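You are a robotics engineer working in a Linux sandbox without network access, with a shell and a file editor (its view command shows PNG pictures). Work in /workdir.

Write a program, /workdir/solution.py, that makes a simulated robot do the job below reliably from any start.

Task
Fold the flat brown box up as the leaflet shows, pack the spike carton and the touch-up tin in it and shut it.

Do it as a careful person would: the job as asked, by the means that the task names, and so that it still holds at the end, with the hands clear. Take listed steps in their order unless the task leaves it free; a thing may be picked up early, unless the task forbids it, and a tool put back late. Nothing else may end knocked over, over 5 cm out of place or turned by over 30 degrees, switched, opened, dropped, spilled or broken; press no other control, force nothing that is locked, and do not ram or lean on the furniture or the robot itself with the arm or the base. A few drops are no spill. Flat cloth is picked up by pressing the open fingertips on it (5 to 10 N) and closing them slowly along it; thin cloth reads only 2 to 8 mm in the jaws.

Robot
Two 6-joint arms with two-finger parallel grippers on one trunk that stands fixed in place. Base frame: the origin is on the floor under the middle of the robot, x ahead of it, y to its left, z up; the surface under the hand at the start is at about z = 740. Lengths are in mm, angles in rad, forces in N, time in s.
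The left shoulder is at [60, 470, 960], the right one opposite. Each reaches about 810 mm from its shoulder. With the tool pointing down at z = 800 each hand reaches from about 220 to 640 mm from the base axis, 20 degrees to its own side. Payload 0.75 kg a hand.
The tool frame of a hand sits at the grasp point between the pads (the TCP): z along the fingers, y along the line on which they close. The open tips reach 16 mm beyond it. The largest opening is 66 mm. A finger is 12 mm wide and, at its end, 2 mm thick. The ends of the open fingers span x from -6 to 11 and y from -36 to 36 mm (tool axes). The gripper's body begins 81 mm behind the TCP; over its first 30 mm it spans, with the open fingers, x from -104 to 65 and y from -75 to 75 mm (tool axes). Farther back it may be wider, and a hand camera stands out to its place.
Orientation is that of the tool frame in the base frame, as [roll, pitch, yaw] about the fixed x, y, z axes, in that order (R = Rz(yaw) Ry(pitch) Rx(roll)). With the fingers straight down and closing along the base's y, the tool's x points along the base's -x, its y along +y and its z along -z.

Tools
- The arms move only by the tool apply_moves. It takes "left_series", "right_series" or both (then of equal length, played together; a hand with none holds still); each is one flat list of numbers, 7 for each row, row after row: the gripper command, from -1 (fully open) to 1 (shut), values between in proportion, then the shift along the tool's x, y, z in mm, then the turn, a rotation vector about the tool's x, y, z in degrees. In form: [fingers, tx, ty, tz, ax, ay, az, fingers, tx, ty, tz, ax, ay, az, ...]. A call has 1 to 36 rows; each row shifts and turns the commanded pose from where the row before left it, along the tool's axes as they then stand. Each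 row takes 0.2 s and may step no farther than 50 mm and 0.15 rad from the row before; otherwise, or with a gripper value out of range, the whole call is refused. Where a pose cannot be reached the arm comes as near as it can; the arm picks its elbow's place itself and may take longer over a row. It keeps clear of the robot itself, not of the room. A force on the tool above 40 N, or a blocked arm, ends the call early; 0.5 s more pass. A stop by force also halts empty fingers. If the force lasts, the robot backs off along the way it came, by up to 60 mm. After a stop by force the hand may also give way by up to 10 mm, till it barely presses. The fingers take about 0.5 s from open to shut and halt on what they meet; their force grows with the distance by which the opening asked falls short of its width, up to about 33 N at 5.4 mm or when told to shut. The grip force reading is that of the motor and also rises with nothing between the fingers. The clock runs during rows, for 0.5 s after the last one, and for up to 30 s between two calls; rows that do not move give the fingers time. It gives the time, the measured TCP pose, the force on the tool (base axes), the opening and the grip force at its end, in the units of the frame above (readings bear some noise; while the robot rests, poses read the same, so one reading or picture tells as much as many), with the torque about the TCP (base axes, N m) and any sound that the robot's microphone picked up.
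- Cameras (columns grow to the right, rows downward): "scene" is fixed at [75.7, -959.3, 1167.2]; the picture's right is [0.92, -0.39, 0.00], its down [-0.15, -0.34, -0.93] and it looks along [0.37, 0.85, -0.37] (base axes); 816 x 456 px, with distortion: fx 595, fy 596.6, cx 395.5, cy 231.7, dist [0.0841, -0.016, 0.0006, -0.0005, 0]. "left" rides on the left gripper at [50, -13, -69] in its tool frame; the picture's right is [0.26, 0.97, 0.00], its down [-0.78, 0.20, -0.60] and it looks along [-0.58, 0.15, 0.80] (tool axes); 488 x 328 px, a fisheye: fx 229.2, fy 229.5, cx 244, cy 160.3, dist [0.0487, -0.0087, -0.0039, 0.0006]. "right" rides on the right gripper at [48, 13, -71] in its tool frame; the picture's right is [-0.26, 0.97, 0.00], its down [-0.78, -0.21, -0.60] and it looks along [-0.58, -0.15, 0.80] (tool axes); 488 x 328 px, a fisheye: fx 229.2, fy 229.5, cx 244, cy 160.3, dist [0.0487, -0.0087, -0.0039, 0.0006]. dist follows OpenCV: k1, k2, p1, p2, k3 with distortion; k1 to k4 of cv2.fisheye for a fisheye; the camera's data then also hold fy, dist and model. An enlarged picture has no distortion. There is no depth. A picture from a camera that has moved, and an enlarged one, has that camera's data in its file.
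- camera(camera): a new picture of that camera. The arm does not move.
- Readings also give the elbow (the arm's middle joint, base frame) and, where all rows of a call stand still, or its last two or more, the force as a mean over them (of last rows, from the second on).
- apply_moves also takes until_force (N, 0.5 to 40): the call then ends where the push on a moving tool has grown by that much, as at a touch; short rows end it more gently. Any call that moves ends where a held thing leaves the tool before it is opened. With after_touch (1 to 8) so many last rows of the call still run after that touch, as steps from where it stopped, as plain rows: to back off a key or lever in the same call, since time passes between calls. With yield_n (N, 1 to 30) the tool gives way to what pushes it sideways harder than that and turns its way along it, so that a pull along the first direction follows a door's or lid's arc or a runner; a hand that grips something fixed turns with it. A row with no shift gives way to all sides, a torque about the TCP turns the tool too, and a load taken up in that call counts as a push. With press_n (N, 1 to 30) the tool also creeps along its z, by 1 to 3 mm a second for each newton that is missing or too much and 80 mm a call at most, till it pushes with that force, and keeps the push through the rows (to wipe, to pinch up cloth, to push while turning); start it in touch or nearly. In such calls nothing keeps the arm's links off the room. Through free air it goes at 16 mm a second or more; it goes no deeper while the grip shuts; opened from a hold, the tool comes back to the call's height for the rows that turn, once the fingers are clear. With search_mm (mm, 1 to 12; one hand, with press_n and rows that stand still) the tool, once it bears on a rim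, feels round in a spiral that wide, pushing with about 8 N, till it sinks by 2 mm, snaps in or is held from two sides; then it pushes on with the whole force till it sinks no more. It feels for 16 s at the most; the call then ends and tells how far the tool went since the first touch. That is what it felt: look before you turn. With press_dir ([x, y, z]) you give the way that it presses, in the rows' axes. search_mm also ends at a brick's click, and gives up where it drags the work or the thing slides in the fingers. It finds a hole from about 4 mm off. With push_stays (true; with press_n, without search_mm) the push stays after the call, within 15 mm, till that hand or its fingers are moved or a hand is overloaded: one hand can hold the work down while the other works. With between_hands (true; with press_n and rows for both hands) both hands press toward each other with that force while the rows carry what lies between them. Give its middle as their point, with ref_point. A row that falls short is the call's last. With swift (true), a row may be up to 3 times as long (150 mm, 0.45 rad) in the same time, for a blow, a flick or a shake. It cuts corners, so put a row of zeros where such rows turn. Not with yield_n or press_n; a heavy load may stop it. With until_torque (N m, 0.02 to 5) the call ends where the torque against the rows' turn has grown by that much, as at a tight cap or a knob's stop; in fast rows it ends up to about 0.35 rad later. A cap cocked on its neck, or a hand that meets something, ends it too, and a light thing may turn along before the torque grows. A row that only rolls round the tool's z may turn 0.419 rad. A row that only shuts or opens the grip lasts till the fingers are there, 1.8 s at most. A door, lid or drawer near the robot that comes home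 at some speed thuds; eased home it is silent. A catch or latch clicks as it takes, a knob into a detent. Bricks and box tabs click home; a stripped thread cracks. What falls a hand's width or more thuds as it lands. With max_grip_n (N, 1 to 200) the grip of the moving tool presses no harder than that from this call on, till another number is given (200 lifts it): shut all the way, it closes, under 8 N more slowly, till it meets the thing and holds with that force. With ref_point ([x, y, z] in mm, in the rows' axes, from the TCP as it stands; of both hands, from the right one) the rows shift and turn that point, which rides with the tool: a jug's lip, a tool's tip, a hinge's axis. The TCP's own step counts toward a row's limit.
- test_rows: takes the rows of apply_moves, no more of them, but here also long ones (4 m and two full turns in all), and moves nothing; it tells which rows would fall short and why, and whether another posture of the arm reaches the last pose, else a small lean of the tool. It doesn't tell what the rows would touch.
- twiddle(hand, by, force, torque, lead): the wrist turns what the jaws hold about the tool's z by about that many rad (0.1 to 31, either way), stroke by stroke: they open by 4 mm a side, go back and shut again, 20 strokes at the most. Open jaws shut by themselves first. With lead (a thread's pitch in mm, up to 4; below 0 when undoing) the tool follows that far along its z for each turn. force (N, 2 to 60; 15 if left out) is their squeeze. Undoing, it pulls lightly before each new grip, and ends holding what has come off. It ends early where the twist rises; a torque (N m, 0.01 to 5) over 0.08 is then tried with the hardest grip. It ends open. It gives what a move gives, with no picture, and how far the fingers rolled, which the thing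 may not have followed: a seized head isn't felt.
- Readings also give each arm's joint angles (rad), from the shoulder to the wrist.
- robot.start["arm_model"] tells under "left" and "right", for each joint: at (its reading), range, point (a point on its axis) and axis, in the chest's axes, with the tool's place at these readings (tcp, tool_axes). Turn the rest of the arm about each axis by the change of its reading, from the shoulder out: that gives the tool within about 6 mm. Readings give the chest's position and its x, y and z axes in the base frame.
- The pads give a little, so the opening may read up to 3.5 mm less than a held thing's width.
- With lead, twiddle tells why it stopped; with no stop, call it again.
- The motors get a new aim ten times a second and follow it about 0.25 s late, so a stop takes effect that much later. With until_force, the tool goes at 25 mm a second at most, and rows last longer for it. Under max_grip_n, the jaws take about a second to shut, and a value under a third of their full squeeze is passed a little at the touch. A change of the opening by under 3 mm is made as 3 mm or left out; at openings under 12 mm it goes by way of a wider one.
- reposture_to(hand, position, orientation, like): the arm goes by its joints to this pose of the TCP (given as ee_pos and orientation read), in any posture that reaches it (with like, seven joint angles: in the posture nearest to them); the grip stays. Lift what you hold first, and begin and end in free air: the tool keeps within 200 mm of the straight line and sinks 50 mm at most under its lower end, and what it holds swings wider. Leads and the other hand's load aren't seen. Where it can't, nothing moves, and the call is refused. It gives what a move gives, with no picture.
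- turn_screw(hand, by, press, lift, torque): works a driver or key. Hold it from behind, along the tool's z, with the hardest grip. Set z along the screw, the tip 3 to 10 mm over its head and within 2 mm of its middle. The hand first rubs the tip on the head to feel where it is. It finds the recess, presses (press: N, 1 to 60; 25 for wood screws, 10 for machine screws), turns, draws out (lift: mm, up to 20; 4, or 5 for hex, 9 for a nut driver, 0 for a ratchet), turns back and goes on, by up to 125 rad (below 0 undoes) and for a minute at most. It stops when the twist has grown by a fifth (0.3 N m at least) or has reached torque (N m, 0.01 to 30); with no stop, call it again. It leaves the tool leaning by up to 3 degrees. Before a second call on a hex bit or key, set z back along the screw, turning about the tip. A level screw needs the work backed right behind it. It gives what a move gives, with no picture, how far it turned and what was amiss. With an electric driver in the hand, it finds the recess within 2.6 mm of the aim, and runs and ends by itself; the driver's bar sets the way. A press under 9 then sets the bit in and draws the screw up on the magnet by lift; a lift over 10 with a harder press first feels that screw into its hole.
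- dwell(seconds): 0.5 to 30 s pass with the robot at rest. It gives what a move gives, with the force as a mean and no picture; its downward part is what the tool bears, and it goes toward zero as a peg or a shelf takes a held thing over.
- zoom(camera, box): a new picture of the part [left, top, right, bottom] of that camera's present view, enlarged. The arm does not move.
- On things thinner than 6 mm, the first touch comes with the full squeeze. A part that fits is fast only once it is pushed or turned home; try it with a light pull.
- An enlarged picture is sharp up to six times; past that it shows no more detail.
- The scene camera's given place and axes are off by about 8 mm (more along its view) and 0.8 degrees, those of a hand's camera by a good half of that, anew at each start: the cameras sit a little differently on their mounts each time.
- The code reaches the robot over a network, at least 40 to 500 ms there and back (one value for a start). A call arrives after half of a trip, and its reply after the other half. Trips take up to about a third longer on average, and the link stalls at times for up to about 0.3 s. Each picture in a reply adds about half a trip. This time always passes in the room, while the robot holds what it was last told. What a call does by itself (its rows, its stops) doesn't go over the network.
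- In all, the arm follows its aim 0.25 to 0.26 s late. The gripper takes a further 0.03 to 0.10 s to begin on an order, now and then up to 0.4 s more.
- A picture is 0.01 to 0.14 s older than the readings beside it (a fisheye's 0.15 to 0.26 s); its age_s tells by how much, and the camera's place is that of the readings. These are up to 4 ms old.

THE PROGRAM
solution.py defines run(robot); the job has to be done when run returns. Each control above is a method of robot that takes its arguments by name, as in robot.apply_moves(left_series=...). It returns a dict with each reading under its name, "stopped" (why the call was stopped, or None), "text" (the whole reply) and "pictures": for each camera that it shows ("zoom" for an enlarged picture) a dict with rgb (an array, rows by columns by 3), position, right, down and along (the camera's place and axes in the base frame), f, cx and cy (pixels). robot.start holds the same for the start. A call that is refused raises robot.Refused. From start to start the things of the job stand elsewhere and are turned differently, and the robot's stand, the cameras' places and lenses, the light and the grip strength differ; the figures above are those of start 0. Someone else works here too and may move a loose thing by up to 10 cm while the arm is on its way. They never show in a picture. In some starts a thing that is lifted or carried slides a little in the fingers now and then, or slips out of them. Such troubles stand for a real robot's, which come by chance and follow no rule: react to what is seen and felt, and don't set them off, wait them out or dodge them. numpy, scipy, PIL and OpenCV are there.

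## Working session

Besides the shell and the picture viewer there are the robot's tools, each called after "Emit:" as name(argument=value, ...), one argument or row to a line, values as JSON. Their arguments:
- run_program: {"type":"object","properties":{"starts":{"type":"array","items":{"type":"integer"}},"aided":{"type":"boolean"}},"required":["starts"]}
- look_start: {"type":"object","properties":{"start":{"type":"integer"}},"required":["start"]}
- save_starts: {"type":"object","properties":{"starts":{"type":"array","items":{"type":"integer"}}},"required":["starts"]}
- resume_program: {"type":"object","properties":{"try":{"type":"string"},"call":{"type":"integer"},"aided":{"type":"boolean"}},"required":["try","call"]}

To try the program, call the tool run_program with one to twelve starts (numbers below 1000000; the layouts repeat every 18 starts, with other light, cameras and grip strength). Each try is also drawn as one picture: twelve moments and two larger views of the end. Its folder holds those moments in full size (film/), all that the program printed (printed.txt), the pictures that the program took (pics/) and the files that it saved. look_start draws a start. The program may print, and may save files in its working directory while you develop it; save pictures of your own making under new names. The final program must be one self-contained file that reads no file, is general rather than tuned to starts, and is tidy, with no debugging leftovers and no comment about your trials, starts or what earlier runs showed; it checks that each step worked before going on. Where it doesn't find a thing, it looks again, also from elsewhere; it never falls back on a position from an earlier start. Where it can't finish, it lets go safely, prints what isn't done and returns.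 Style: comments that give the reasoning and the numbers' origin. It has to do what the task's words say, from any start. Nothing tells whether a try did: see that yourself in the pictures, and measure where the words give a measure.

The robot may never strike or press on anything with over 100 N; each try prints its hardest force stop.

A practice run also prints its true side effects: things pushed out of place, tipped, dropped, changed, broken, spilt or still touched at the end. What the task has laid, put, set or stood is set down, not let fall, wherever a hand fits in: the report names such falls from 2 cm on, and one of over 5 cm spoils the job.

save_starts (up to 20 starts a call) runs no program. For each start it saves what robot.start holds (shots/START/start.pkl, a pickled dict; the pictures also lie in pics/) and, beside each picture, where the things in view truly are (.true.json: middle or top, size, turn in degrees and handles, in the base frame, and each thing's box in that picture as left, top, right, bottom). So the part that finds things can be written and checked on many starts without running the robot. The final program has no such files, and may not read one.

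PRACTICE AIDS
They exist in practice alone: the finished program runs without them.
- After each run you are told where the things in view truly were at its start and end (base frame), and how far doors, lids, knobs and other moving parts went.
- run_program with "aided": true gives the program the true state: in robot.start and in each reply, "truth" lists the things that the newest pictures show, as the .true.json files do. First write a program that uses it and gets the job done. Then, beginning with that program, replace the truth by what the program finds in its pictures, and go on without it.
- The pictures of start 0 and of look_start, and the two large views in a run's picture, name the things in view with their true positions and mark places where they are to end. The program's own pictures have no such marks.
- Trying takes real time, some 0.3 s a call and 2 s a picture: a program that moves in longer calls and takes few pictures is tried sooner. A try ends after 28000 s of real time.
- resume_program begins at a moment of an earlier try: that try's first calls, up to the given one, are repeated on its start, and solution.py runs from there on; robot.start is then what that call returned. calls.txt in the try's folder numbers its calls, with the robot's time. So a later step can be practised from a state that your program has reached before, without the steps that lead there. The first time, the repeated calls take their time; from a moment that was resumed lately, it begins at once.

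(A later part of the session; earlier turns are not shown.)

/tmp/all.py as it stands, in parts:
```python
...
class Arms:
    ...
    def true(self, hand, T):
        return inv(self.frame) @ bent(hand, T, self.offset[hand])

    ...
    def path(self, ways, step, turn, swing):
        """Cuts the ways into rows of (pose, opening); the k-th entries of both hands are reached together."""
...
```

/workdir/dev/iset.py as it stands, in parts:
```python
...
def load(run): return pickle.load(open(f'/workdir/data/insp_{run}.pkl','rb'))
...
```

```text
truly, at the start (base frame, mm): flat brown box middle [348.0, -198.0, 742.0], turned -157.0 degrees; spike carton middle [417.0, 92.0, 750.0], turned 35.0 degrees; flat brown box inside top [349.0, -199.0, 743.0], turned -157.0 degrees; touch-up tin middle [304.0, 113.0, 750.0], turned -9.0 degrees; flat brown box back wall middle [391.0, -298.0, 742.0], turned to -0.1 degrees (shut 90.0, open 0.0); flat brown box inner wall middle [283.0, -44.0, 742.0], turned to 0.0 degrees (shut 90.0, open 0.0); flat brown box right side middle [244.0, -242.0, 742.0], turned to -0.0 degrees (shut 90.0, open 0.0); flat brown box left front ear middle [410.0, -55.0, 742.0], turned to -0.0 degrees (shut 90.0, open 0.0); flat brown box left side middle [453.0, -154.0, 742.0], turned to -0.0 degrees (shut 90.0, open 0.0); flat brown box wall top middle [294.0, -71.0, 742.0], turned to -0.0 degrees (shut 90.0, open 0.0); flat brown box front wall middle [306.0, -98.0, 742.0], turned to 0.0 degrees (shut 90.0, open 0.0); flat brown box right back ear middle [287.0, -341.0, 742.0], turned to -0.0 degrees (shut 90.0, open 0.0); flat brown box left back ear middle [495.0, -253.0, 742.0], turned to -0.0 degrees (shut 90.0, open 0.0); flat brown box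 right front ear middle [202.0, -143.0, 742.0], turned to -0.0 degrees (shut 90.0, open 0.0); flat brown box lid middle [431.0, -392.0, 741.0], turned to 0.1 degrees (shut 90.0, open 0.0); flat brown box right lid wing middle [338.0, -435.0, 741.0], turned to -0.0 degrees (shut 90.0, open 0.0)
truly, at the end (base frame, mm): flat brown box middle [401.0, 25.0, 741.0], turned -179.0 degrees; flat brown box wall top middle [399.0, 104.0, 795.0], turned to 90.1 degrees (shut 90.0, open 0.0); blue spike middle [501.0, -555.0, 785.0], turned -90.0 degrees; flat brown box front wall middle [399.0, 107.0, 768.0], turned to 89.5 degrees (shut 90.0, open 0.0); flat brown box right front ear middle [342.0, 102.0, 768.0], turned to 89.6 degrees (shut 90.0, open 0.0); flat brown box inner wall middle [399.0, 100.0, 768.0], turned to 89.1 degrees (shut 90.0, open 0.0); flat brown box lid flap middle [400.0, 96.0, 766.0], turned to 85.2 degrees (shut 90.0, open 0.0); blue spike middle [551.0, -555.0, 785.0], turned -90.0 degrees; flat brown box back wall middle [403.0, -57.0, 768.0], turned to 87.8 degrees (shut 90.0, open 0.0); blue spike middle [603.0, -555.0, 785.0], turned -90.0 degrees; drilled block middle [578.0, -555.0, 760.0], turned -90.0 degrees; flat brown box lid middle [401.0, 18.0, 791.0], turned to 94.6 degrees (shut 90.0, open 0.0); flat brown box right side middle [315.0, 23.0, 768.0], turned to 89.7 degrees (shut 90.0, open 0.0); flat brown box right lid wing middle [322.0, 19.0, 771.0], turned to 98.7 degrees (shut 90.0, open 0.0); flat brown box left side middle [488.0, 27.0, 768.0], turned to 89.7 degrees (shut 90.0, open 0.0); blue spike middle [657.0, -555.0, 785.0], turned -90.0 degrees
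truly, parts that move: flat brown box back wall turns from 90 (shut) to 0 (open) degrees: -0.1 at the start, -1.7 to 90.5 on the way, 87.8 at the end; flat brown box inner wall turns from 90 (shut) to 0 (open) degrees: 0 at the start, -1.5 to 109.6 on the way, 89.1 at the end; flat brown box right side turns from 90 (shut) to 0 (open) degrees: -0 at the start, -0 to 160.7 on the way, 89.7 at the end; flat brown box left front ear turns from 90 (shut) to 0 (open) degrees: -0 at the start, -78.9 to 138.7 on the way, 89.6 at the end; flat brown box left side turns from 90 (shut) to 0 (open) degrees: -0 at the start, -0 to 161.1 on the way, 89.7 at the end; flat brown box wall top turns from 90 (shut) to 0 (open) degrees: -0 at the start, -1.4 to 98.1 on the way, 90.1 at the end; flat brown box front wall turns from 90 (shut) to 0 (open) degrees: 0 at the start, -1 to 90.9 on the way, 89.5 at the end; flat brown box right back ear turns from 90 (shut) to 0 (open) degrees: -0 at the start, -77.1 to 140.1 on the way, 89.5 at the end
The box is packed and shut.

start 1009: the program ran to its end; ended at 1064 s after 551 calls; force stops 0; side effects: none; picture: runs/091_start1009/film.png
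truly, at the start (base frame, mm): flat brown box middle [442.0, -162.0, 741.0], turned -18.0 degrees; spike carton middle [582.0, 164.0, 752.0], turned -159.0 degrees; flat brown box inside top [443.0, -161.0, 743.0], turned -18.0 degrees; touch-up tin middle [325.0, 137.0, 750.0], turned 159.0 degrees; flat brown box left side middle [335.0, -127.0, 741.0], turned to -0.0 degrees (shut 90.0, open 0.0); flat brown box left back ear middle [368.0, -25.0, 741.0], turned to 0.0 degrees (shut 90.0, open 0.0); flat brown box left front ear middle [301.0, -229.0, 741.0], turned to -0.0 degrees (shut 90.0, open 0.0); flat brown box back wall middle [476.0, -59.0, 741.0], turned to 0.0 degrees (shut 90.0, open 0.0); flat brown box left lid wing middle [412.0, 74.0, 741.0], turned to 0.0 degrees (shut 90.0, open 0.0); flat brown box front wall middle [408.0, -265.0, 741.0], turned to -0.0 degrees (shut 90.0, open 0.0); flat brown box wall top middle [399.0, -293.0, 741.0], turned to 0.0 degrees (shut 90.0, open 0.0); flat brown box inner wall middle [390.0, -321.0, 741.0], turned to 0.0 degrees (shut 90.0, open 0.0); flat brown box lid middle [508.0, 39.0, 741.0], turned to 0.0 degrees (shut 90.0, open 0.0); flat brown box right side middle [550.0, -197.0, 741.0], turned to 0.0 degrees (shut 90.0, open 0.0)
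truly, at the end (base frame, mm): flat brown box middle [393.0, -26.0, 741.0], turned -2.0 degrees; flat brown box wall top middle [391.0, -104.0, 795.0], turned to 90.0 degrees (shut 90.0, open 0.0); flat brown box front wall middle [391.0, -107.0, 768.0], turned to 89.5 degrees (shut 90.0, open 0.0); flat brown box inner wall middle [391.0, -100.0, 768.0], turned to 89.2 degrees (shut 90.0, open 0.0); blue spike middle [551.0, -555.0, 785.0], turned -90.0 degrees; flat brown box back wall middle [395.0, 57.0, 768.0], turned to 87.8 degrees (shut 90.0, open 0.0); flat brown box left back ear middle [338.0, 54.0, 768.0], turned to 89.5 degrees (shut 90.0, open 0.0); flat brown box lid middle [393.0, -19.0, 791.0], turned to 94.7 degrees (shut 90.0, open 0.0); flat brown box left side middle [306.0, -23.0, 768.0], turned to 89.7 degrees (shut 90.0, open 0.0); flat brown box left lid wing middle [314.0, -19.0, 771.0], turned to 97.8 degrees (shut 90.0, open 0.0); blue spike middle [601.0, -555.0, 785.0], turned -90.0 degrees; flat brown box right side middle [479.0, -28.0, 768.0], turned to 89.7 degrees (shut 90.0, open 0.0); drilled block middle [628.0, -555.0, 760.0], turned -90.0 degrees; blue spike middle [653.0, -555.0, 785.0], turned -90.0 degrees; blue spike middle [707.0, -555.0, 785.0], turned -90.0 degrees
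truly, parts that move: flat brown box left side turns from 90 (shut) to 0 (open) degrees: -0 at the start, -0 to 160.9 on the way, 89.7 at the end; flat brown box left back ear turns from 90 (shut) to 0 (open) degrees: 0 at the start, -77.8 to 140.7 on the way, 89.5 at the end; flat brown box left front ear turns from 90 (shut) to 0 (open) degrees: -0 at the start, -77.9 to 139.7 on the way, 89.6 at the end; flat brown box back wall turns from 90 (shut) to 0 (open) degrees: 0 at the start, -1.6 to 90.5 on the way, 87.8 at the end; flat brown box left lid wing turns from 90 (shut) to 0 (open) degrees: 0 at the start, 0 to 172 on the way, 97.8 at the end; flat brown box front wall turns from 90 (shut) to 0 (open) degrees: -0 at the start, -0 to 90.7 on the way, 89.5 at the end; flat brown box wall top turns from 90 (shut) to 0 (open) degrees: 0 at the start, 0 to 98.2 on the way, 90 at the end; flat brown box inner wall turns from 90 (shut) to 0 (open) degrees: 0 at the start, 0 to 110 on the way, 89.2 at the end
The box is packed and shut.

start 1010: the program ran to its end; ended at 1256 s after 662 calls; force stops 0; side effects: none; picture: runs/091_start1010/film.png
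truly, at the start (base frame, mm): flat brown box middle [415.0, -198.0, 741.0], turned 19.0 degrees; spike carton middle [338.0, 221.0, 750.0], turned -23.0 degrees; flat brown box inside top [415.0, -197.0, 743.0], turned 19.0 degrees; touch-up tin middle [308.0, 45.0, 753.0], turned 28.0 degrees; flat brown box lid flap middle [317.0, 95.0, 741.0], turned to 0.0 degrees (shut 90.0, open 0.0); flat brown box left side middle [308.0, -234.0, 741.0], turned to 0.0 degrees (shut 90.0, open 0.0); flat brown box lid middle [348.0, 2.0, 741.0], turned to -0.0 degrees (shut 90.0, open 0.0); flat brown box back wall middle [381.0, -96.0, 741.0], turned to -0.0 degrees (shut 90.0, open 0.0); flat brown box left back ear middle [274.0, -132.0, 741.0], turned to 0.0 degrees (shut 90.0, open 0.0); flat brown box right lid wing middle [444.0, 38.0, 741.0], turned to 0.0 degrees (shut 90.0, open 0.0); flat brown box front wall middle [450.0, -301.0, 741.0], turned to 0.0 degrees (shut 90.0, open 0.0); flat brown box left front ear middle [342.0, -336.0, 741.0], turned to 0.0 degrees (shut 90.0, open 0.0); flat brown box left lid wing middle [250.0, -27.0, 741.0], turned to 0.0 degrees (shut 90.0, open 0.0); flat brown box wall top middle [459.0, -329.0, 741.0], turned to 0.0 degrees (shut 90.0, open 0.0); flat brown box right side middle [523.0, -162.0, 742.0], turned to -0.0 degrees (shut 90.0, open 0.0); flat brown box inner wall middle [469.0, -357.0, 741.0], turned to 0.0 degrees (shut 90.0, open 0.0)
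truly, at the end (base frame, mm): flat brown box middle [411.0, -17.0, 741.0], turned -2.0 degrees; blue spike middle [501.0, -505.0, 785.0], turned -90.0 degrees; flat brown box wall top middle [409.0, -96.0, 795.0], turned to 89.3 degrees (shut 90.0, open 0.0); blue spike middle [551.0, -505.0, 785.0], turned -90.0 degrees; flat brown box front wall middle [409.0, -99.0, 768.0], turned to 89.5 degrees (shut 90.0, open 0.0); flat brown box inner wall middle [409.0, -92.0, 768.0], turned to 89.9 degrees (shut 90.0, open 0.0); blue spike middle [603.0, -505.0, 785.0], turned -90.0 degrees; flat brown box back wall middle [413.0, 65.0, 768.0], turned to 87.8 degrees (shut 90.0, open 0.0); drilled block middle [578.0, -505.0, 760.0], turned -90.0 degrees; flat brown box left back ear middle [356.0, 63.0, 768.0], turned to 89.5 degrees (shut 90.0, open 0.0); flat brown box lid middle [411.0, -10.0, 791.0], turned to 94.5 degrees (shut 90.0, open 0.0); blue spike middle [657.0, -505.0, 785.0], turned -90.0 degrees; flat brown box left side middle [324.0, -15.0, 768.0], turned to 89.7 degrees (shut 90.0, open 0.0); flat brown box left lid wing middle [332.0, -11.0, 771.0], turned to 97.9 degrees (shut 90.0, open 0.0); flat brown box right side middle [498.0, -20.0, 768.0], turned to 89.7 degrees (shut 90.0, open 0.0)
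truly, parts that move: flat brown box lid flap turns from 90 (shut) to 0 (open) degrees: 0 at the start, 0 to 119.1 on the way, 85.2 at the end; flat brown box left side turns from 90 (shut) to 0 (open) degrees: 0 at the start, 0 to 160.5 on the way, 89.7 at the end; flat brown box lid turns from 90 (shut) to 0 (open) degrees: -0 at the start, -1.1 to 94.7 on the way, 94.5 at the end; flat brown box back wall turns from 90 (shut) to 0 (open) degrees: -0 at the start, -1.6 to 90.5 on the way, 87.8 at the end; flat brown box left back ear turns from 90 (shut) to 0 (open) degrees: 0 at the start, -76.2 to 141 on the way, 89.5 at the end; flat brown box right lid wing turns from 90 (shut) to 0 (open) degrees: 0 at the start, 0 to 172 on the way, 98.5 at the end; flat brown box front wall turns from 90 (shut) to 0 (open) degrees: 0 at the start, 0 to 91.8 on the way, 89.5 at the end; flat brown box left front ear turns from 90 (shut) to 0 (open) degrees: 0 at the start, -76.2 to 138.6 on the way, 89.6 at the end
Once more, spike carton: the spike carton is not where it was
Once more, spike carton: the spike carton is not where it was
The box is packed and shut.

start 1011: the program ran to its end; ended at 1152 s after 515 calls; force stops 0; side effects: none; picture: runs/091_start1011/film.png
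truly, at the start (base frame, mm): flat brown box middle [442.0, 9.0, 742.0], turned -164.0 degrees; spike carton middle [620.0, 271.0, 750.0], turned 24.0 degrees; flat brown box inside top [442.0, 8.0, 743.0], turned -164.0 degrees; touch-up tin middle [347.0, 264.0, 750.0], turned 120.0 degrees; flat brown box right side middle [333.0, -23.0, 742.0], turned to -0.0 degrees (shut 90.0, open 0.0); flat brown box right back ear middle [364.0, -126.0, 742.0], turned to -0.0 degrees (shut 90.0, open 0.0); flat brown box inner wall middle [395.0, 170.0, 742.0], turned to 0.0 degrees (shut 90.0, open 0.0); flat brown box back wall middle [473.0, -94.0, 742.0], turned to -0.1 degrees (shut 90.0, open 0.0); flat brown box wall top middle [403.0, 142.0, 742.0], turned to -0.0 degrees (shut 90.0, open 0.0); flat brown box right front ear middle [303.0, 81.0, 742.0], turned to -0.0 degrees (shut 90.0, open 0.0); flat brown box front wall middle [411.0, 113.0, 742.0], turned to 0.0 degrees (shut 90.0, open 0.0); flat brown box right lid wing middle [404.0, -225.0, 741.0], turned to -0.0 degrees (shut 90.0, open 0.0); flat brown box lid middle [502.0, -193.0, 741.0], turned to 0.1 degrees (shut 90.0, open 0.0); flat brown box left front ear middle [520.0, 144.0, 742.0], turned to -0.0 degrees (shut 90.0, open 0.0); flat brown box left side middle [551.0, 41.0, 742.0], turned to -0.0 degrees (shut 90.0, open 0.0); flat brown box left back ear middle [581.0, -62.0, 742.0], turned to -0.0 degrees (shut 90.0, open 0.0)
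truly, at the end (base frame, mm): flat brown box middle [411.0, 15.0, 741.0], turned -179.0 degrees; blue spike middle [503.0, -431.0, 785.0], turned -82.0 degrees; blue spike middle [552.0, -423.0, 785.0], turned -82.0 degrees; blue spike middle [604.0, -415.0, 785.0], turned -82.0 degrees; drilled block middle [579.0, -420.0, 760.0], turned -82.0 degrees; flat brown box wall top middle [409.0, 93.0, 795.0], turned to 90.0 degrees (shut 90.0, open 0.0); flat brown box front wall middle [409.0, 97.0, 768.0], turned to 89.5 degrees (shut 90.0, open 0.0); flat brown box right front ear middle [352.0, 92.0, 768.0], turned to 89.6 degrees (shut 90.0, open 0.0); flat brown box inner wall middle [409.0, 90.0, 768.0], turned to 89.2 degrees (shut 90.0, open 0.0); blue spike middle [657.0, -408.0, 785.0], turned -82.0 degrees; flat brown box back wall middle [413.0, -68.0, 768.0], turned to 87.8 degrees (shut 90.0, open 0.0); flat brown box lid middle [411.0, 8.0, 791.0], turned to 94.7 degrees (shut 90.0, open 0.0); flat brown box right side middle [324.0, 13.0, 768.0], turned to 89.7 degrees (shut 90.0, open 0.0); flat brown box right lid wing middle [332.0, 8.0, 771.0], turned to 98.4 degrees (shut 90.0, open 0.0); flat brown box left side middle [497.0, 17.0, 768.0], turned to 89.7 degrees (shut 90.0, open 0.0); short shutter middle [548.0, -700.0, 806.0], turned -90.0 degrees
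truly, parts that move: flat brown box right side turns from 90 (shut) to 0 (open) degrees: -0 at the start, -0 to 160.7 on the way, 89.7 at the end; flat brown box right back ear turns from 90 (shut) to 0 (open) degrees: -0 at the start, -77.2 to 141.9 on the way, 89.5 at the end; flat brown box inner wall turns from 90 (shut) to 0 (open) degrees: 0 at the start, -0.8 to 109.3 on the way, 89.2 at the end; flat brown box back wall turns from 90 (shut) to 0 (open) degrees: -0.1 at the start, -1.6 to 90.5 on the way, 87.8 at the end; flat brown box wall top turns from 90 (shut) to 0 (open) degrees: -0 at the start, -0.5 to 97.3 on the way, 90 at the end; flat brown box right front ear turns from 90 (shut) to 0 (open) degrees: -0 at the start, -77.2 to 138.7 on the way, 89.6 at the end; flat brown box front wall turns from 90 (shut) to 0 (open) degrees: 0 at the start, -0.1 to 91.4 on the way, 89.5 at the end; flat brown box right lid wing turns from 90 (shut) to 0 (open) degrees: -0 at the start, -0 to 172 on the way, 98.4 at the end
The box is packed and shut.
```

View /workdir/runs/091_start1011/film.png

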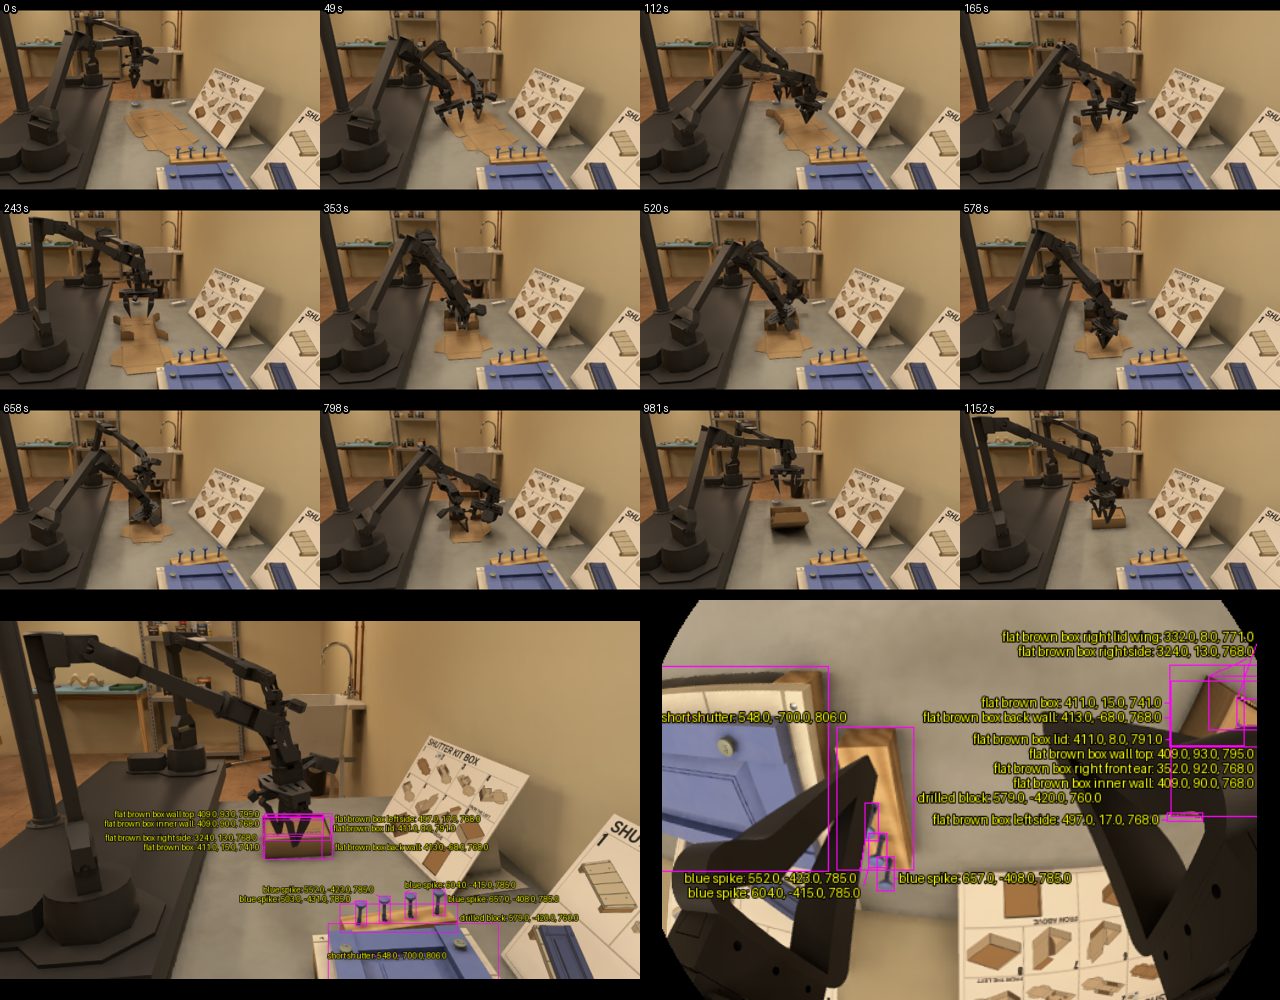

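```bash
cd /workdir; ls runs/091_start1011 runs/091_start1011/film; ls runs/091_start1011/pics | head -50; head -20 runs/091_start1011/calls.txt | cut -c1-200; python3 - <<'P'
import json,glob
for n in (3,21,39):
    for f in glob.glob(f'shots/{n}/pics/*scene*.true.json')+glob.glob(f'shots/{n}/*scene*.true.json'):
        d=json.load(open(f))
        d=d if isinstance(d,list) else d.get('things',d)
        for t in d:
            if 'block' in t['name'] or 'spike' in t['name']: print(n,t['name'],t.get('centre'),t.get('yaw'),t.get('size'))
P
```

```text
runs/091_start1011:
calls.txt
film
film.png
pics
printed.txt
solution.py

runs/091_start1011/film:
00_0s.png
01_49s.png
02_112s.png
03_165s.png
04_243s.png
05_353s.png
06_520s.png
07_578s.png
08_658s.png
09_798s.png
10_981s.png
11_1152s.png
000_left.json
000_left.png
000_right.json
000_right.png
000_scene.json
000_scene.png
002_left.json
002_left.png
003_right.json
003_right.png
006_left.json
006_left.png
007_right.json
007_right.png
009_left.json
009_left.png
010_right.json
010_right.png
011_scene.json
011_scene.png
015_left.json
015_left.png
017_left.json
017_left.png
033_left.json
033_left.png
035_right.json
035_right.png
066_left.json
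066_left.png
067_right.json
067_right.png
068_scene.json
068_scene.png
070_left.json
070_left.png
073_left.json
073_left.png
074_right.json
074_right.png
075_scene.json
075_scene.png
089_left.json
089_left.png
090_right.json
090_right.png
091_scene.json
091_scene.png
093_right.json
093_right.png
1 3.8 s apply_moves
2 4.1 s camera
3 4.6 s camera
4 8.7 s apply_moves
5 9.0 s camera
6 9.4 s camera
7 11.5 s apply_moves
8 11.8 s camera
9 12.2 s camera
10 12.7 s camera
11 18.9 s apply_moves
12 20.2 s apply_moves
13 20.5 s camera
14 22.3 s apply_moves
15 22.6 s camera
16 24.0 s apply_moves
17 26.2 s apply_moves
18 28.5 s apply_moves
19 29.5 s apply_moves
20 31.5 s apply_moves
3 spike carton [620.0, 271.0, 750.0] 24.0 [95.0, 50.0, 20.0]
21 spike carton [620.0, 271.0, 750.0] 24.0 [95.0, 50.0, 20.0]
```

```bash
cd /workdir; python3 - <<'P'
import pickle,glob,re,sys
import numpy as np
sys.path.insert(0,'/workdir')
for d in sorted(glob.glob('runs/08[0-9]_*')+glob.glob('runs/07[5-9]_*')):
    try: 
        import importlib
        st=pickle.load(open(d+'/states.pkl','rb'))
    except Exception as e:
        print(d,'ERR',str(e)[:60]); break
    seq=[]
    for n in sorted(st):
        t=st[n]['T'].get('drilled block')
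        if t:
            v=(tuple(round(x) for x in t['centre'][:2]),round(t['yaw']))
            if not seq or seq[-1][2]!=v: seq.append((n,st[n]['what'],v))
    if len(seq)>1 or seq and seq[0][2][1]!=-90: print(d,int(d.split('start')[1].split('_')[0])%18,seq)
P
```

```text
runs/075_start3 3 [(143, 'front bent', ((578, -405), -90)), (339, 'lid up', ((579, -421), -81))]
runs/076_start3 3 [(366, 'end', ((579, -421), -81))]
runs/077_start3 3 [(365, 'spike carton', ((579, -421), -81))]
runs/078_start3 3 [(365, 'spike carton', ((579, -421), -81))]
runs/079_start3 3 [(365, 'spike carton', ((579, -421), -81))]
runs/083_start21 3 [(10, 'near side', ((578, -405), -90)), (432, 'touch-up tin', ((579, -422), -81))]
runs/089_start75 3 [(10, 'near side', ((578, -405), -90)), (449, 'touch-up tin', ((579, -422), -81))]
```

```bash
cd /workdir; cat src/f_plan.py
```

```text
# ---------------------------------------------------------------- choosing poses
# A margin is roughly the mm left to the nearest limit of an arm or to the nearest thing in its way.

AMPLE = 35.0                    # more margin than this is no better
# The hand as balls (x, y, z, radius; tool frame), from the given spans and from pictures of the other hand.
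FINGER_BALLS = np.array([(2, 2, 12, 5), (2, 4, 2, 7), (1, 8, -12, 10), (7, 13, -32, 12), (-7, 13, -32, 12),
                         (14, 15, -55, 14), (-14, 15, -55, 14), (16, 18, -75, 16), (-16, 18, -75, 16)], float)
BODY_BALLS = np.array([(x, y, -97, 18) for x in (-12, 12) for y in (-58, -30, 0, 30, 58)]
                      + [(56, 0, -74, 24), (40, 0, -100, 22), (-80, 0, -112, 30), (-50, 0, -115, 28),
                         (0, 0, -130, 44), (0, 0, -165, 42), (0, 0, -200, 44)], float)
TIPS, FINGERS = 4, 18           # how many of the first balls are the fingertips, and the fingers
ALL_LEANS = [(0, 0)] + [(tilt, azimuth) for tilt in (12, 24, 36, 44) for azimuth in range(0, 360, 30)]


def body(hand, T, opening):
    """Balls around the hand and the forearm (base frame), for one pose or an array of them."""
    finger = FINGER_BALLS + [0, opening / 2, 0, 0]
    balls = np.vstack([np.stack([finger, finger * [1, -1, 1, 1]], 1).reshape(-1, 4), BODY_BALLS])
    centres = balls[:, :3] @ np.swapaxes(T[..., :3, :3], -1, -2) + T[..., None, :3, 3]
    azimuth, up, bend = np.radians(joints(hand, T)[:3])
    forearm = centres[..., -1:, :] - np.array([[50], [100], [150], [200]]) * bearing(azimuth, up - bend)[..., None, :]
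    centres = np.concatenate([centres, forearm], -2)
    return np.concatenate([centres, np.broadcast_to(np.r_[balls[:, 3], [36] * 4][:, None], (*centres.shape[:-1], 1))], -1)


def gap(balls, others):
    """Least distance of each set of balls from other balls, or from points."""
    if not len(others):
        return np.full(balls.shape[:-2], 99.0)
    d = cdist(balls[..., :3].reshape(-1, 3), others[:, :3]) - (others[:, 3] if others.shape[1] > 3 else 0)
    return (d.min(1).reshape(balls.shape[:-1]) - balls[..., 3]).min(-1)


def room(balls):
    """Clearance from the bench (but for the fingers), the robot's base plate and the leaflet, which leans back."""
    x, _, z, r = np.moveaxis(balls, -1, 0)
    plate = np.hypot(np.maximum(x - 177, 0), np.maximum(z - 835, 0)) - r
    return np.minimum((z - r - TABLE)[..., FINGERS:].min(-1), np.minimum(plate, 690 + 0.3 * (z - TABLE) - x - r).min(-1))


def margin(hand, keys, points=(), skip=0):
    """The margin over some (pose, opening) in the base frame, and the balls that they take up."""
    poses = np.array([T for T, _ in keys])
    least = min(ease(hand, poses).min(), AMPLE)
    if least < -15 or np.abs(np.diff(joints(hand, poses)[5])).max(initial=0) > 150:
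        return -99.0, None
    balls = np.array([body(hand, T, opening) for T, opening in keys])
    return min(least, room(balls).min(), gap(balls[:, skip:], np.asarray(points)).min()), balls.reshape(-1, 4)


def poker(hand, tips, points, others=None, floor=-15.0, leans=ALL_LEANS, skip=0):
    """The best fixed orientation for a shut hand whose tip has to visit these places (base frame).

    For each place there are the points of card and the other hand's balls to keep clear of."""
    tips = np.array(tips, float)
    rolls = np.arange(-150, 181, 30)
    plain = np.array([frame(lean(cs(azimuth), tilt), cross(UP, tips[0] - SHOULDER[hand])) for tilt, azimuth in leans])
    R = (plain[:, None] @ np.array([rot(UP, roll) for roll in rolls])).reshape(-1, 3, 3)
    cost = (np.array(leans)[:, :1] / 12 + abs(rolls) / 90).ravel()
    T = np.tile(np.eye(4), (len(R), len(tips), 1, 1))
    T[..., :3, :3], T[..., :3, 3] = R[:, None], tips - TIP * R[:, None, :, 2]
    bound = np.minimum(ease(hand, T).min(1), AMPLE) - cost
    best, order = (floor, None), np.argsort(-bound)
    for some in np.split(order, range(24, len(order), 24)):
        if bound[some[0]] <= best[0]:
            break
        balls = body(hand, T[some], SHUT)
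        score = np.minimum(bound[some], room(balls).min(1) - cost[some])
        for k in range(len(tips)):
            if others is not None and score.max() > best[0]:
                score = np.minimum(score, gap(balls[:, k], others[k]) - 10 - cost[some])
            if score.max() > best[0]:
                score = np.minimum(score, gap(balls[:, k, skip:], points[k]) + 12 - cost[some])
        if score.max() > best[0]:
            best = score.max(), R[some[score.argmax()]]
    return best


def pair(B, options, spots, points, things, force=None):
    """Picks the working hand, its option, and the pose in which the other hand holds the card down.

    options: (cost, key poses with openings, the option), in the box frame B like the holder's spots, the
    points of standing card and the force. Returns the margin and (hand, option, holder's pose)."""
    ranked, points = [], np.vstack([xf(B, points), things])
    for cost, keys, option in options:
        keys = [(B @ T, opening) for T, opening in keys]
        for hand in HANDS:
            m, balls = margin(hand, keys, things)
            if m > -15 and force is not None:
                # The robot calls an arm blocked once it trails its command by about 75 mm.
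                m = min(m, 72 - give(hand, keys[0][0], B[:3, :3] @ force))
            ranked.append((m - cost, hand, balls, option))
    best = -15.0, None
    for m, hand, balls, option in sorted(ranked, key=lambda entry: -entry[0])[:8]:
        for cost, spot in spots(option):
            if m > best[0]:
                k, R = poker(OTHER[hand], [xf(B, spot)], [points], [balls], best[0] + cost)
                if R is not None:
                    best = min(m, k - cost), (hand, option, inv(B) @ pose(R, xf(B, spot) - TIP * R[:, 2]))
    return best


class Across:
    """Poses of an open hand whose outer finger works across a panel's crease.

    along: place along the crease; side: the hand's sideways lean; flip: which way round it is."""

    def __init__(self, name, along, side, flip):
        _, crease, away, outline = PANELS[name]
        self.out, self.side, self.flip, self.level = np.array([*away, 0.0]), side, flip, 0.0
        self.aside = cross(self.out, UP)
        self.origin = np.array([*crease, 0]) + along * self.aside
        self.depth = max((np.array(outline) - crease) @ away)
        # A sideways lean lifts one corner of the fingertip; skewed like this, the low corner meets the edge.
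        self.across = self.out + (name != 'front') * np.sign(side) * cs(11)[1] * self.aside

    def __call__(self, out, z, tilt=12, opening=OPEN):
        tip = self.origin + out * self.out + (z + self.level) * UP
        return finger_pose(tip, rot(self.out, self.side) @ lean(-self.out, tilt), self.across, self.flip, opening), opening

    def arc(self, angle, radius, lead=0.0, tilt=12, opening=OPEN):
        return self(radius * cs(angle)[0], radius * cs(angle)[1] + lead, tilt, opening)

    def behind(self, distance, aside=0.0):
        """A spot on the card on the other side of the crease."""
        return self.origin - distance * self.out + aside * self.aside + CARD * UP


def plan_fold(B, angles, things, name, bench):
    options = []
    for along in (-20, 0, 20) if name.startswith('wing') else (-36, 0, 36):
        for side in (-24, -12, 0, 12, 24):
            for flip in (1, -1):
                at = Across(name, along, side, flip)
                r = at.depth
                keys = [at(r + 10, 0), at(0.6 * r, 0.8 * r), at(-10, 0.8 * r, 22, 45), at(-0.6 * r, 0.4 * r, 30, 25)]
                options.append((abs(side) / 5, keys, at))
    # Farther than 100 mm from the crease, the holder lets the card between them bow up.
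    spots = lambda at: [(0, at.behind(80)), (1, at.behind(100)), (3, at.behind(95, 15)), (3, at.behind(95, -15))]
    points = np.vstack([card({**angles, name: angle}) for angle in (90, 135)])
    m, how = pair(B, options, spots, points, things, 15 * at.out)
    # The fingertip starts from the bench beyond the panel's edge.
    return min(m, on_bench(bench, xf(B, Across(name, 0, 0, 1).behind(-65)))), how


def plan_ear(B, angles, things, name):
    sx, sy = (1 if name.endswith('+') else -1), (1 if name.startswith('back') else -1)

    def grip(angle, inward, flip):
        """The jaws around the ear, 34 mm from its crease and 24 mm up, with the ear at this angle."""
        c, s = cs(angle)
        middle = [sx * (HALF_W - inward - 34 * s), sy * (EAR_AT + 34 * c), 24]
        c, s = cs(max(angle, -6))
        return tip_pose(middle, -UP, [flip * sx * c, flip * sy * s, 0])

    options = [(0, [(grip(angle, 0, flip), 20) for angle in (-27, 30, 65, 100, 141)], partial(grip, flip=flip)) for flip in (1, -1)]
    spots = [(0, (-sx * 25, -sy * 40, CARD)), (1, (0, -sy * 55, CARD)), (2, (-sx * 25, -sy * 60, CARD))]
    return pair(B, options, lambda _: spots, card(angles, skip=[name]), things)


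def side_grip(sx, y, tilt, flip):
    """The jaws around a standing side, leaning along it."""
    return tip_pose([sx * 85, y, 35], lean([0, 1], tilt), [flip, 0, 0])


def plan_prise(B, angles, things):
    """One hand grips a side; the other works on the front wall's edge near that side, lest the tray twist."""
    hand, best = 'left' if B[1, 1] < 0 else 'right', (-15.0, None)
    for sx in 1, -1:
        ways = [Across('front', -58 * sx, side, flip) for side in (0, -10, 10, -20, 20) for flip in (1, -1)]
        keys = lambda at: [at(114, 3, 36), at(87, 4, 36), at(51, 60, 36)]
        m, front = alone(B, [(abs(at.side) / 4, keys(at), at) for at in ways], np.zeros((0, 3)), things, [hand])
        if front:
            taken = np.vstack([body(hand, B @ T, opening) for T, opening in keys(front[1])])
            for y, tilt, flip in product((-30, 0), (0, -12, -24, -36), (1, -1)):
                grip = side_grip(sx, y, tilt, flip)
                k, balls = margin(OTHER[hand], [(B @ grip, 40), (B @ rise(grip, 30), 40)], things)
                if k > best[0]:
                    best = max(best, (min(m, k, gap(balls, taken) - 10), (*front, grip)), key=lambda entry: entry[0])
    return best


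def plan_front(B, angles, things):
    keys = [(124, 6, 30, 66), (33, 52, 24, 60), (-30, 57, 20, 45),
            (85, 105, 40, 50), (90, 37, 40, 50), (7, 37, 40, 50), (2, 10, 0, 30)]
    ways = [(abs(side) / 4 + abs(along) / 4, Across('front', along, side, flip))
            for along in (-10, 0, 10) for side in (-20, -10, 0, 10, 20) for flip in (1, -1)]
    spots = lambda at: [(0, at.behind(100)), (1, at.behind(100, 30)), (1, at.behind(100, -30))]
    return pair(B, [(cost, [at(*key) for key in keys], at) for cost, at in ways], spots, card({**angles, 'front': 90}), things)


def alone(B, options, points, things, hands=HANDS, skip=TIPS):
    """Picks hand and option, as `pair` does, for work that takes one hand."""
    best, points = (-15.0, None), np.vstack([xf(B, points), things])
    for cost, keys, option in options:
        for hand in hands:
            m = margin(hand, [(B @ T, opening) for T, opening in keys], points, skip)[0] - cost
            if m > best[0]:
                best = m, (hand, option)
    return best


def from_front(y, z, tilt, swing, flip):
    """A shut hand in the box's middle plane that leans in from the front, swung aside by `swing`."""
    return tip_pose([0, y, z], rot([0, 1, 0], swing) @ lean([0, 1], tilt), [0, flip, 0])


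def plan_lock(B, angles, things):
    ways = [(abs(swing) / 2, partial(from_front, tilt=42, swing=swing, flip=flip)) for swing in (0, -10, 10) for flip in (1, -1)]
    return alone(B, [(cost, [(at(-60, 75), SHUT), (at(-60, 45), SHUT)], at) for cost, at in ways], np.zeros((0, 3)), things)


def on_front(tray, out=0.0):
    """A spot on the outside of the front wall, high enough to tip the tray by."""
    return xf(placed({'floor': tray})['floor'], [0, -83 - out, 36])


def plan_tip(B, angles, things):
    hand = 'left' if B[1, 1] < 0 else 'right'
    # Held too near the lid's crease, the back wall would rise with the tray.
    trays, spot = (0, 45, 90), xf(B, [0, 104, CARD])
    points = [np.vstack([xf(B, card({**angles, 'floor': tray})), things]) for tray in trays]
    toward = place_of(B)[2] + 90
    leans = lambda azimuth, tilts: [(tilt, azimuth + turn) for tilt in tilts for turn in (-30, -15, 0, 15, 30)]
    tips = [xf(B, on_front(tray)) for tray in trays]
    m, R = poker(hand, tips, points, leans=leans(toward, (38,)), skip=2 * TIPS)
    if R is None:
        return m, None
    balls = np.vstack([body(hand, pose(R, tip - TIP * R[:, 2]), SHUT) for tip in tips])
    k, holder = poker(OTHER[hand], [spot], [np.vstack(points)], [balls], leans=leans(toward + 180, (24, 36, 44)))
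    return min(m, k), None if holder is None else (hand, B[:3, :3].T @ R, inv(B) @ pose(holder, spot - TIP * holder[:, 2]))


def plan_lower(B, angles, things, change):
    options = []
    for sx, flip, tilt in product((1, -1), (1, -1), (0, 18)):
        grip = side_grip(sx, -30, tilt, flip)
        poses = placed(angles)['floor'] @ grip, grip, change @ grip
        options.append((0, [(T, 40) for T in poses], grip))
    return alone(B, options, np.zeros((0, 3)), things)


def on_lid(back, lid, radius):
    """A spot on the outside of the lid, this far from its crease."""
    return xf(placed({'back': back, 'lid': lid})['lid'], [0, LID_AT + radius, -1])


def on_flap(lid, flap):
    """The middle of the flap's outside, with the back wall upright."""
    return xf(placed({'back': 90, 'lid': lid, 'flap': flap})['flap'], [0, FLAP_AT + 25, -1])


def fork(spot, aside, flip):
    """An open hand behind the box: one fingertip on the lid, the other lower, where the back wall will be."""
    return finger_pose(spot + [aside, 0, 0], lean([0, -1], 38), [0, -1, 0], flip)


def plan_shut(B, angles, things):
    hand, nothing = 'left' if B[1, 1] < 0 else 'right', np.zeros((0, 3))
    spots = [on_lid(angles['back'], 0, 135) + [0, 30, -20], on_lid(74, 9, 120), on_lid(90, 16, 65), on_lid(90, 90, 50)]
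    forks = [(abs(aside) / 10, partial(fork, aside=aside, flip=flip)) for aside in (0, -25, 25) for flip in (1, -1)]
    m, rear = alone(B, [(cost, [(at(spot), OPEN) for spot in spots], at) for cost, at in forks], nothing, things, [OTHER[hand]])
    keys = [(-86, 42, 45), (-112, 122, 45), (-60, 62, 45), (-47, 110, 20), (-47, 50, 20)]
    bars = [partial(from_front, swing=0, flip=flip) for flip in (1, -1)]
    k, front = alone(B, [(0, [(at(*key), SHUT) for key in keys], at) for at in bars], nothing, things, [hand])
    return min(m, k), rear and front and (*rear, front[1])
```

```bash
cd /workdir; cat src/i_plan2.py; grep -v "^$" runs/089_start75/log.txt | grep -E "====|slide|plan|look all" | cut -c1-170 | head -60
```

```text
# ---------------------------------------------------------------- moving the box and the items

# Where the box's floor should lie for each kind of work (x, y, yaw), found by searching the margins
# above. The first two hold whichever way the lid points; the others are mirrored if it points left.
STATIONS = {'near side': (415, -50, 14), 'far side': (357, -105, 4), 'ears': (372, 2, 0), 'lid': (398, 120, 0),
            'flap': (398, 180, 0), 'shut': (400, 15, 0)}
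SIDES_UP = {'side+': 90, 'side-': 90}
TRAY = {**SIDES_UP, **dict.fromkeys(('front', 'top', 'inner', 'front ear+', 'front ear-', 'back ear+', 'back ear-'), 90)}
SHAPES = {'near side': {}, 'far side': {}, 'ears': SIDES_UP, 'lid': TRAY, 'flap': TRAY, 'shut': TRAY}
MIDDLE = pose(np.eye(3), [0, 70, 0])


def sides(B):
    """The tags of the side nearer to the robot and of the farther one."""
    return '-+' if B[1, 1] > 0 else '+-'


def station(name, B):
    x, y, yaw = STATIONS[name]
    if B[1, 1] < 0:
        return on_table(x, y, 180 + yaw)
    return on_table(x, y, yaw) if 'side' in name else on_table(x, -y, -yaw)


def gliding(A, B, share):
    """The box on its way from A to B, turning about the middle of the blank."""
    return between(A @ MIDDLE, B @ MIDDLE, share) @ inv(MIDDLE)


def plan_slide(B, angles, things, to, bench):
    """For each hand a spot on the flat-lying card to press on and its orientation (base frame), and where
    the box will be. Two hands steer it; where only one reaches or has room, that drags it 100 mm of the way."""
    tipped = angles['floor'] > 10
    ys = [230] if tipped else [-30, 20, 110, 140, 170, 230, 270] + [-170, -110] * (angles['front'] < 5)
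    # A fingertip that slips would catch in the slits beside the walls, so only floor and lid are used off their middle.
    spots = np.array([(x, y, CARD) for x in (0, -55, 55) for y in ys if x == 0 or abs(y) < 100 or y > 150])
    shift = (to @ MIDDLE - B @ MIDDLE)[:3, 3]
    best = -15.0, None
    for end, count in (to, 2), (moved(B, shift * min(1, 100 / np.linalg.norm(shift))), 1):
        places = [gliding(B, end, share) for share in (0, 0.5, 1)]
        points = [np.vstack([xf(P, card(angles)), things]) for P in places]
        tips = np.array([xf(P, spots) for P in places])
        # Best are spots on the middle line, near the shoulder and 150 mm or more from the point that the box
        # turns about, or the other fingertip has to overcome the friction of both. All need the bench under them.
        radius = np.linalg.norm(tips[2] - tips[0], axis=1) / np.radians(abs(place_of(inv(B) @ end)[2]) + 1e-3)
        cost = {h: np.maximum(np.linalg.norm(tips - SHOULDER[h], axis=-1).max(0) - 580, 0) / 8 + abs(spots[:, 0]) / 20
                + np.maximum(150 - radius, 0) / 12 + 99 * (on_bench(bench, tips).min(0) < 12) for h in HANDS}
        if count == 2:
            span = (spots[:, None, 1] - spots[None, :, 1]) * np.sign(B[1, 1])
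            both = np.add.outer(*cost.values()) + abs(span - 290) / 60 + 99 * (span < 190)
            choices = [(both[i, j], {'left': i, 'right': j}) for i, j in np.ndindex(both.shape)]
        else:
            choices = [(cost[h][i], {h: i}) for h in HANDS for i in range(len(spots))]
        for price, choice in sorted(choices, key=lambda entry: entry[0])[:30]:
            m, balls, found = 20.0, None, {}
            for hand, i in choice.items():
                k, R = poker(hand, tips[:, i], points, balls, best[0] + price) if m - price > best[0] else (m, None)
                if R is None:
                    break
                m, found[hand] = min(m, k), (spots[i], R)
                balls = [body(hand, pose(R, tip - TIP * R[:, 2]), SHUT) for tip in tips[:, i]]
            else:
                best = max(best, (m - price, (found, end)), key=lambda entry: entry[0])
        if best[1]:
            break
    return best


def plan_carry(name, start, targets, points):
    """Hand, grip (the tool in the item's frame) and the item's poses on the way to one of the targets.

    The item stays level, and as low as the things under its way allow, in case it slips."""
    grips, costs = [], []
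    for tilt, side, flip in product((0, -12, 12, -22, 22, -32, 32), (0, -7, 7) if name == CARTON else (0,), (1, -1)):
        z = rot([1, 0, 0], side) @ lean([1, 0], tilt)
        grips.append(tip_pose([7 * z[0], 0, 5 + abs(side) / 2], z, [0, flip, 0]))
        costs.append(abs(tilt) / 8 + 1.5 * abs(side))
    ways, efforts, share = [], [], np.r_[0, np.linspace(0, 1, 11), 1]
    for target, bow in product(targets, (0, -0.2, 0.2, -0.4, 0.4)):
        line = target[:3, 3] - start[:3, 3]
        path = start[:3, 3] + np.outer(share, line) + np.outer(bow * np.sin(np.pi * share), cross(UP, line))
        under = cdist(path[:, :2], points[:, :2]) < (68 if name == CARTON else 52)
        height = np.where(under, points[:, 2], TABLE + CARD).max(1) + 15
        path[1:-1, 2] = np.max([height[:-2], height[1:-1], height[2:]], 0)
        yaws = [(place_of(start)[2], place_of(target)[2])] if name == CARTON else product(range(0, 180, 30), range(0, 360, 30))
        for first, last in yaws:
            for turn in (last - first) % 360, (last - first) % 360 - 360:
                if abs(turn) <= (250 if name == CARTON else 120):
                    c, s = cs(first + share * turn)
                    way = np.tile(np.eye(4), (len(share), 1, 1))
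                    way[:, 0, 0], way[:, 0, 1], way[:, 1, 0], way[:, 1, 1], way[:, :3, 3] = c, -s, s, c, path
                    ways.append(way)
                    efforts.append(abs(turn) / 60 + 3 * abs(bow) + (path[:, 2].mean() - TABLE) / 15)
    best, tools = (-15.0, None), np.array(ways)[:, None] @ np.array(grips)[:, None]
    cost = np.add.outer(efforts, costs)
    for hand in HANDS:
        bound = np.minimum(ease(hand, tools).min(-1), 25) - cost
        for k in np.argsort(-bound, None)[:150]:
            i, j = np.unravel_index(k, bound.shape)
            if bound[i, j] > best[0] and np.abs(np.diff(joints(hand, tools[i, j])[5])).max() < 150:
                balls = body(hand, tools[i, j], OPEN)
                m = min(bound[i, j], min(room(balls).min(), gap(balls, points).min() + 15) - cost[i, j])
                best = max(best, (m, (hand, grips[j], ways[i])), key=lambda entry: entry[0])
    return best


def berths(B, name, carton):
    """Where an item may go in the box; the tin takes the side that the carton has left."""
    if name == CARTON:
        return [B @ pose(rot(UP, yaw), [x, 12, CARD]) for x in (-26, 26) for yaw in (-90, 90)]
    return [B @ pose(np.eye(3), [-35 * np.sign((inv(B) @ carton)[0, 3]), 12, CARD])]


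def plan_pack(B, angles, things, name, start, carton):
    things = things[cdist(things[:, :2], xf(start, ITEM_POINTS[name])[:, :2]).min(1) > 1]
    return plan_carry(name, start, berths(B, name, carton), np.vstack([xf(B, card(angles)), things]))


def slack_chart(points):
    """For each cell of the bench how far it is outside the area that these points cover; below 0 within it."""
    free = KDTree(points[:, :2]).query(BENCH_CELLS)[0] > 12
    return np.float32(5 * (distance_transform_edt(free) - distance_transform_edt(~free)) + 10)


def taken_up(B, first):
    """Points of the bench that the box and the fingers need at this station, at later ones and in between."""
    names, points = list(STATIONS)[list(STATIONS).index(first):], []
    near, far = sides(B)
    worked = {'near side': ['side' + near], 'far side': ['side' + far], 'ears': ['inner'], 'lid': ['wing+', 'wing-'], 'flap': ['flap']}
    for name in names:
        to, outline = station(name, B), card(SHAPES[name], above=-9)
        points += [xf(gliding(B, to, share), outline[::2]) for share in np.linspace(0, 1, 5)]
        points += [xf(to, SPREAD[panel] + 22 * np.array([*PANELS[panel][2], 0])) for panel in worked.get(name, ())]
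        B = to
    return np.vstack(points)


def parking_places(name, start, slack):
    """Poses at which the item lies where `slack` is largest and that a hand reaches, the best first."""
    cells, beyond = BENCH_CELLS, lambda h, p: np.maximum(np.linalg.norm(p - SHOULDER[h][:2], axis=-1) - 570, 0) ** 2 / 700
    cost = np.min([beyond(h, cells) + beyond(h, start[:2, 3]) for h in HANDS], 0) + np.linalg.norm(cells - start[:2, 3], axis=-1) / 100
    u, v = np.meshgrid(*[np.arange(-55, 56, 5)] * 2, indexing='ij')
    found = []
    for yaw in range(0, 180, 30) if name == CARTON else [0]:
        c, s = cs(yaw)
        shape = (abs(c * u + s * v) <= 48) & (abs(c * v - s * u) <= 26) if name == CARTON else np.hypot(u, v) <= 28
        score = np.minimum(cv2.erode(slack, np.uint8(shape)), 20) - cost
        for _ in range(2 if name == CARTON else 4):
            best = np.unravel_index(score.argmax(), score.shape)
            found.append((score[best], on_table(*cells[best], yaw)))
            score[np.linalg.norm(cells - cells[best], axis=-1) < 40] = -999
    return sorted(found, key=lambda entry: -entry[0])
10 ==== near side  t=10 real=20
28 plan m=18 right along(86,36) side0 flip1 | 
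54 look all 0.98/748 err(2,2,0) d(-4,-1,-1) [S+=94 fe+=-42 be+=-42] | S+=94 fe+=-41 be+=-41
54 ==== far side  t=98 real=89
54 slide (357,-105,-176) (0,-170) (0,170) | 
70 look all 0.99/624 err(2,1,0) d(-7,-6,2) [] | box(361,-98,-174)d(5,5,0)
70 plan m=13 right along(-86,36) side24 flip-1 | 
96 look all 0.99/674 err(1,1,0) d(-1,-1,0) [S-=95 fe-=-44 be-=-45] | S-=95 fe-=-44 be-=-44
96 ==== back ear+  t=181 real=161
96 plan m=20 right | 
113 look all 0.99/668 err(1,1,0) d(2,1,-1) [S+=91 be+=82] | be+=81
113 ==== back ear-  t=222 real=198
113 plan m=23 right | 
130 look all 0.98/631 err(1,0,0) d(3,2,-2) [S-=88 be-=81] | be-=79 box(357,-99,-178)d(0,-2,-1)
130 ==== front ear+  t=258 real=228
130 slide (372,2,180) (0,-170) (0,110) | 
146 look all 0.99/725 err(1,1,0) d(0,8,1) [] | box(370,-7,-179)d(-2,-5,0)
146 plan m=16 left | 
163 look all 0.99/675 err(1,2,0) d(-1,-2,0) [S+=90 fe+=79] | fe+=81
163 ==== front ear-  t=323 real=281
163 plan m=17 left | 
180 look all 0.99/650 err(-1,1,1) d(2,-2,2) [S-=87 fe-=80] | fe-=80
180 ==== front bent  t=362 real=314
180 plan m=33 left along(-58,-82) side0 flip1 | 
201 look all 1.00/628 err(0,2,1) d(-1,2,-1) [FW=24 WT=0 IW=0] | FW=22 WT=1 IW=1 fe+=81 fe-=80
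201 ==== front wall  t=400 real=350
201 plan m=14 left along(0,-82) side20 flip1 | 
246 look all 1.00/715 err(0,2,0) d(0,-3,1) [FW=91 WT=77 IW=99 fe+=102 fe-=100] fe++12 fe-+11 | 
246 ==== tabs  t=484 real=424
246 plan m=30 left | 
261 look all 0.99/706 err(0,2,1) d(1,-1,0) [] WT-5 IW+6 | BW=0
261 ==== back wall  t=517 real=445
261 slide (398,120,180) (0,-30) (0,270) | 
277 look all 0.99/737 err(-1,2,1) d(0,12,1) [] WT-5 IW+6 | box(399,106,-180)d(-3,-6,0)
277 slide (398,120,180) (0,-30) (0,270) | 
293 look all 0.99/702 err(-1,1,1) d(1,0,0) [] WT-6 IW+6 | box(398,119,179)d(-1,-5,-1)
293 plan m=20 left | 
320 look all 1.00/520 err(0,1,0) d(-2,0,0) [T=34 FW=87 BW=0 L=0] WT+14 IW-14 be--4 | T=35
320 ==== wing+  t=623 real=534
320 plan m=8 right along(82,207) side-12 flip1 | 
347 look all 0.99/530 err(0,3,0) d(0,-2,0) [W+=99] WT+14 IW-14 be--4 | W+=99
347 ==== wing-  t=686 real=588
347 plan m=9 right along(-82,247) side24 flip1 | 
374 look all 0.98/521 err(0,3,0) d(1,-2,0) [W-=100] WT+14 IW-14 be--4 | W-=99
374 ==== flap  t=755 real=649
374 plan m=23 right along(36,288) side-12 flip-1 | 
399 look all 0.98/418 err(0,1,0) d(0,1,0) [LF=63] WT+13 IW-14 be--4 | LF=62 T=33
399 ==== lid up  t=816 real=728
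414 look all 1.00/639 err(-1,1,1) d(-4,-4,1) [T=0 FW=88 BW=33] WT+12 IW-14 | box(404,18,-179)d(-3,109,0)
414 ==== tabs again  t=851 real=766
414 plan m=32 left | 
429 look all 1.00/681 err(-1,0,1) d(0,-3,0) [] | WT=86 IW=93 box(404,21,-179)d(0,-3,0)
429 ==== spike carton  t=890 real=808
429 plan m=13 left | 
449 ==== touch-up tin  t=927 real=830
449 plan m=23 left | 
470 ==== lid shut  t=961 real=852
470 plan m=33 right | 
499 look all 1.00/647 err(-1,1,0) d(-4,6,0) [BW=86 L=97 LF=69] LF-16 be+-8 be--9 | 
```

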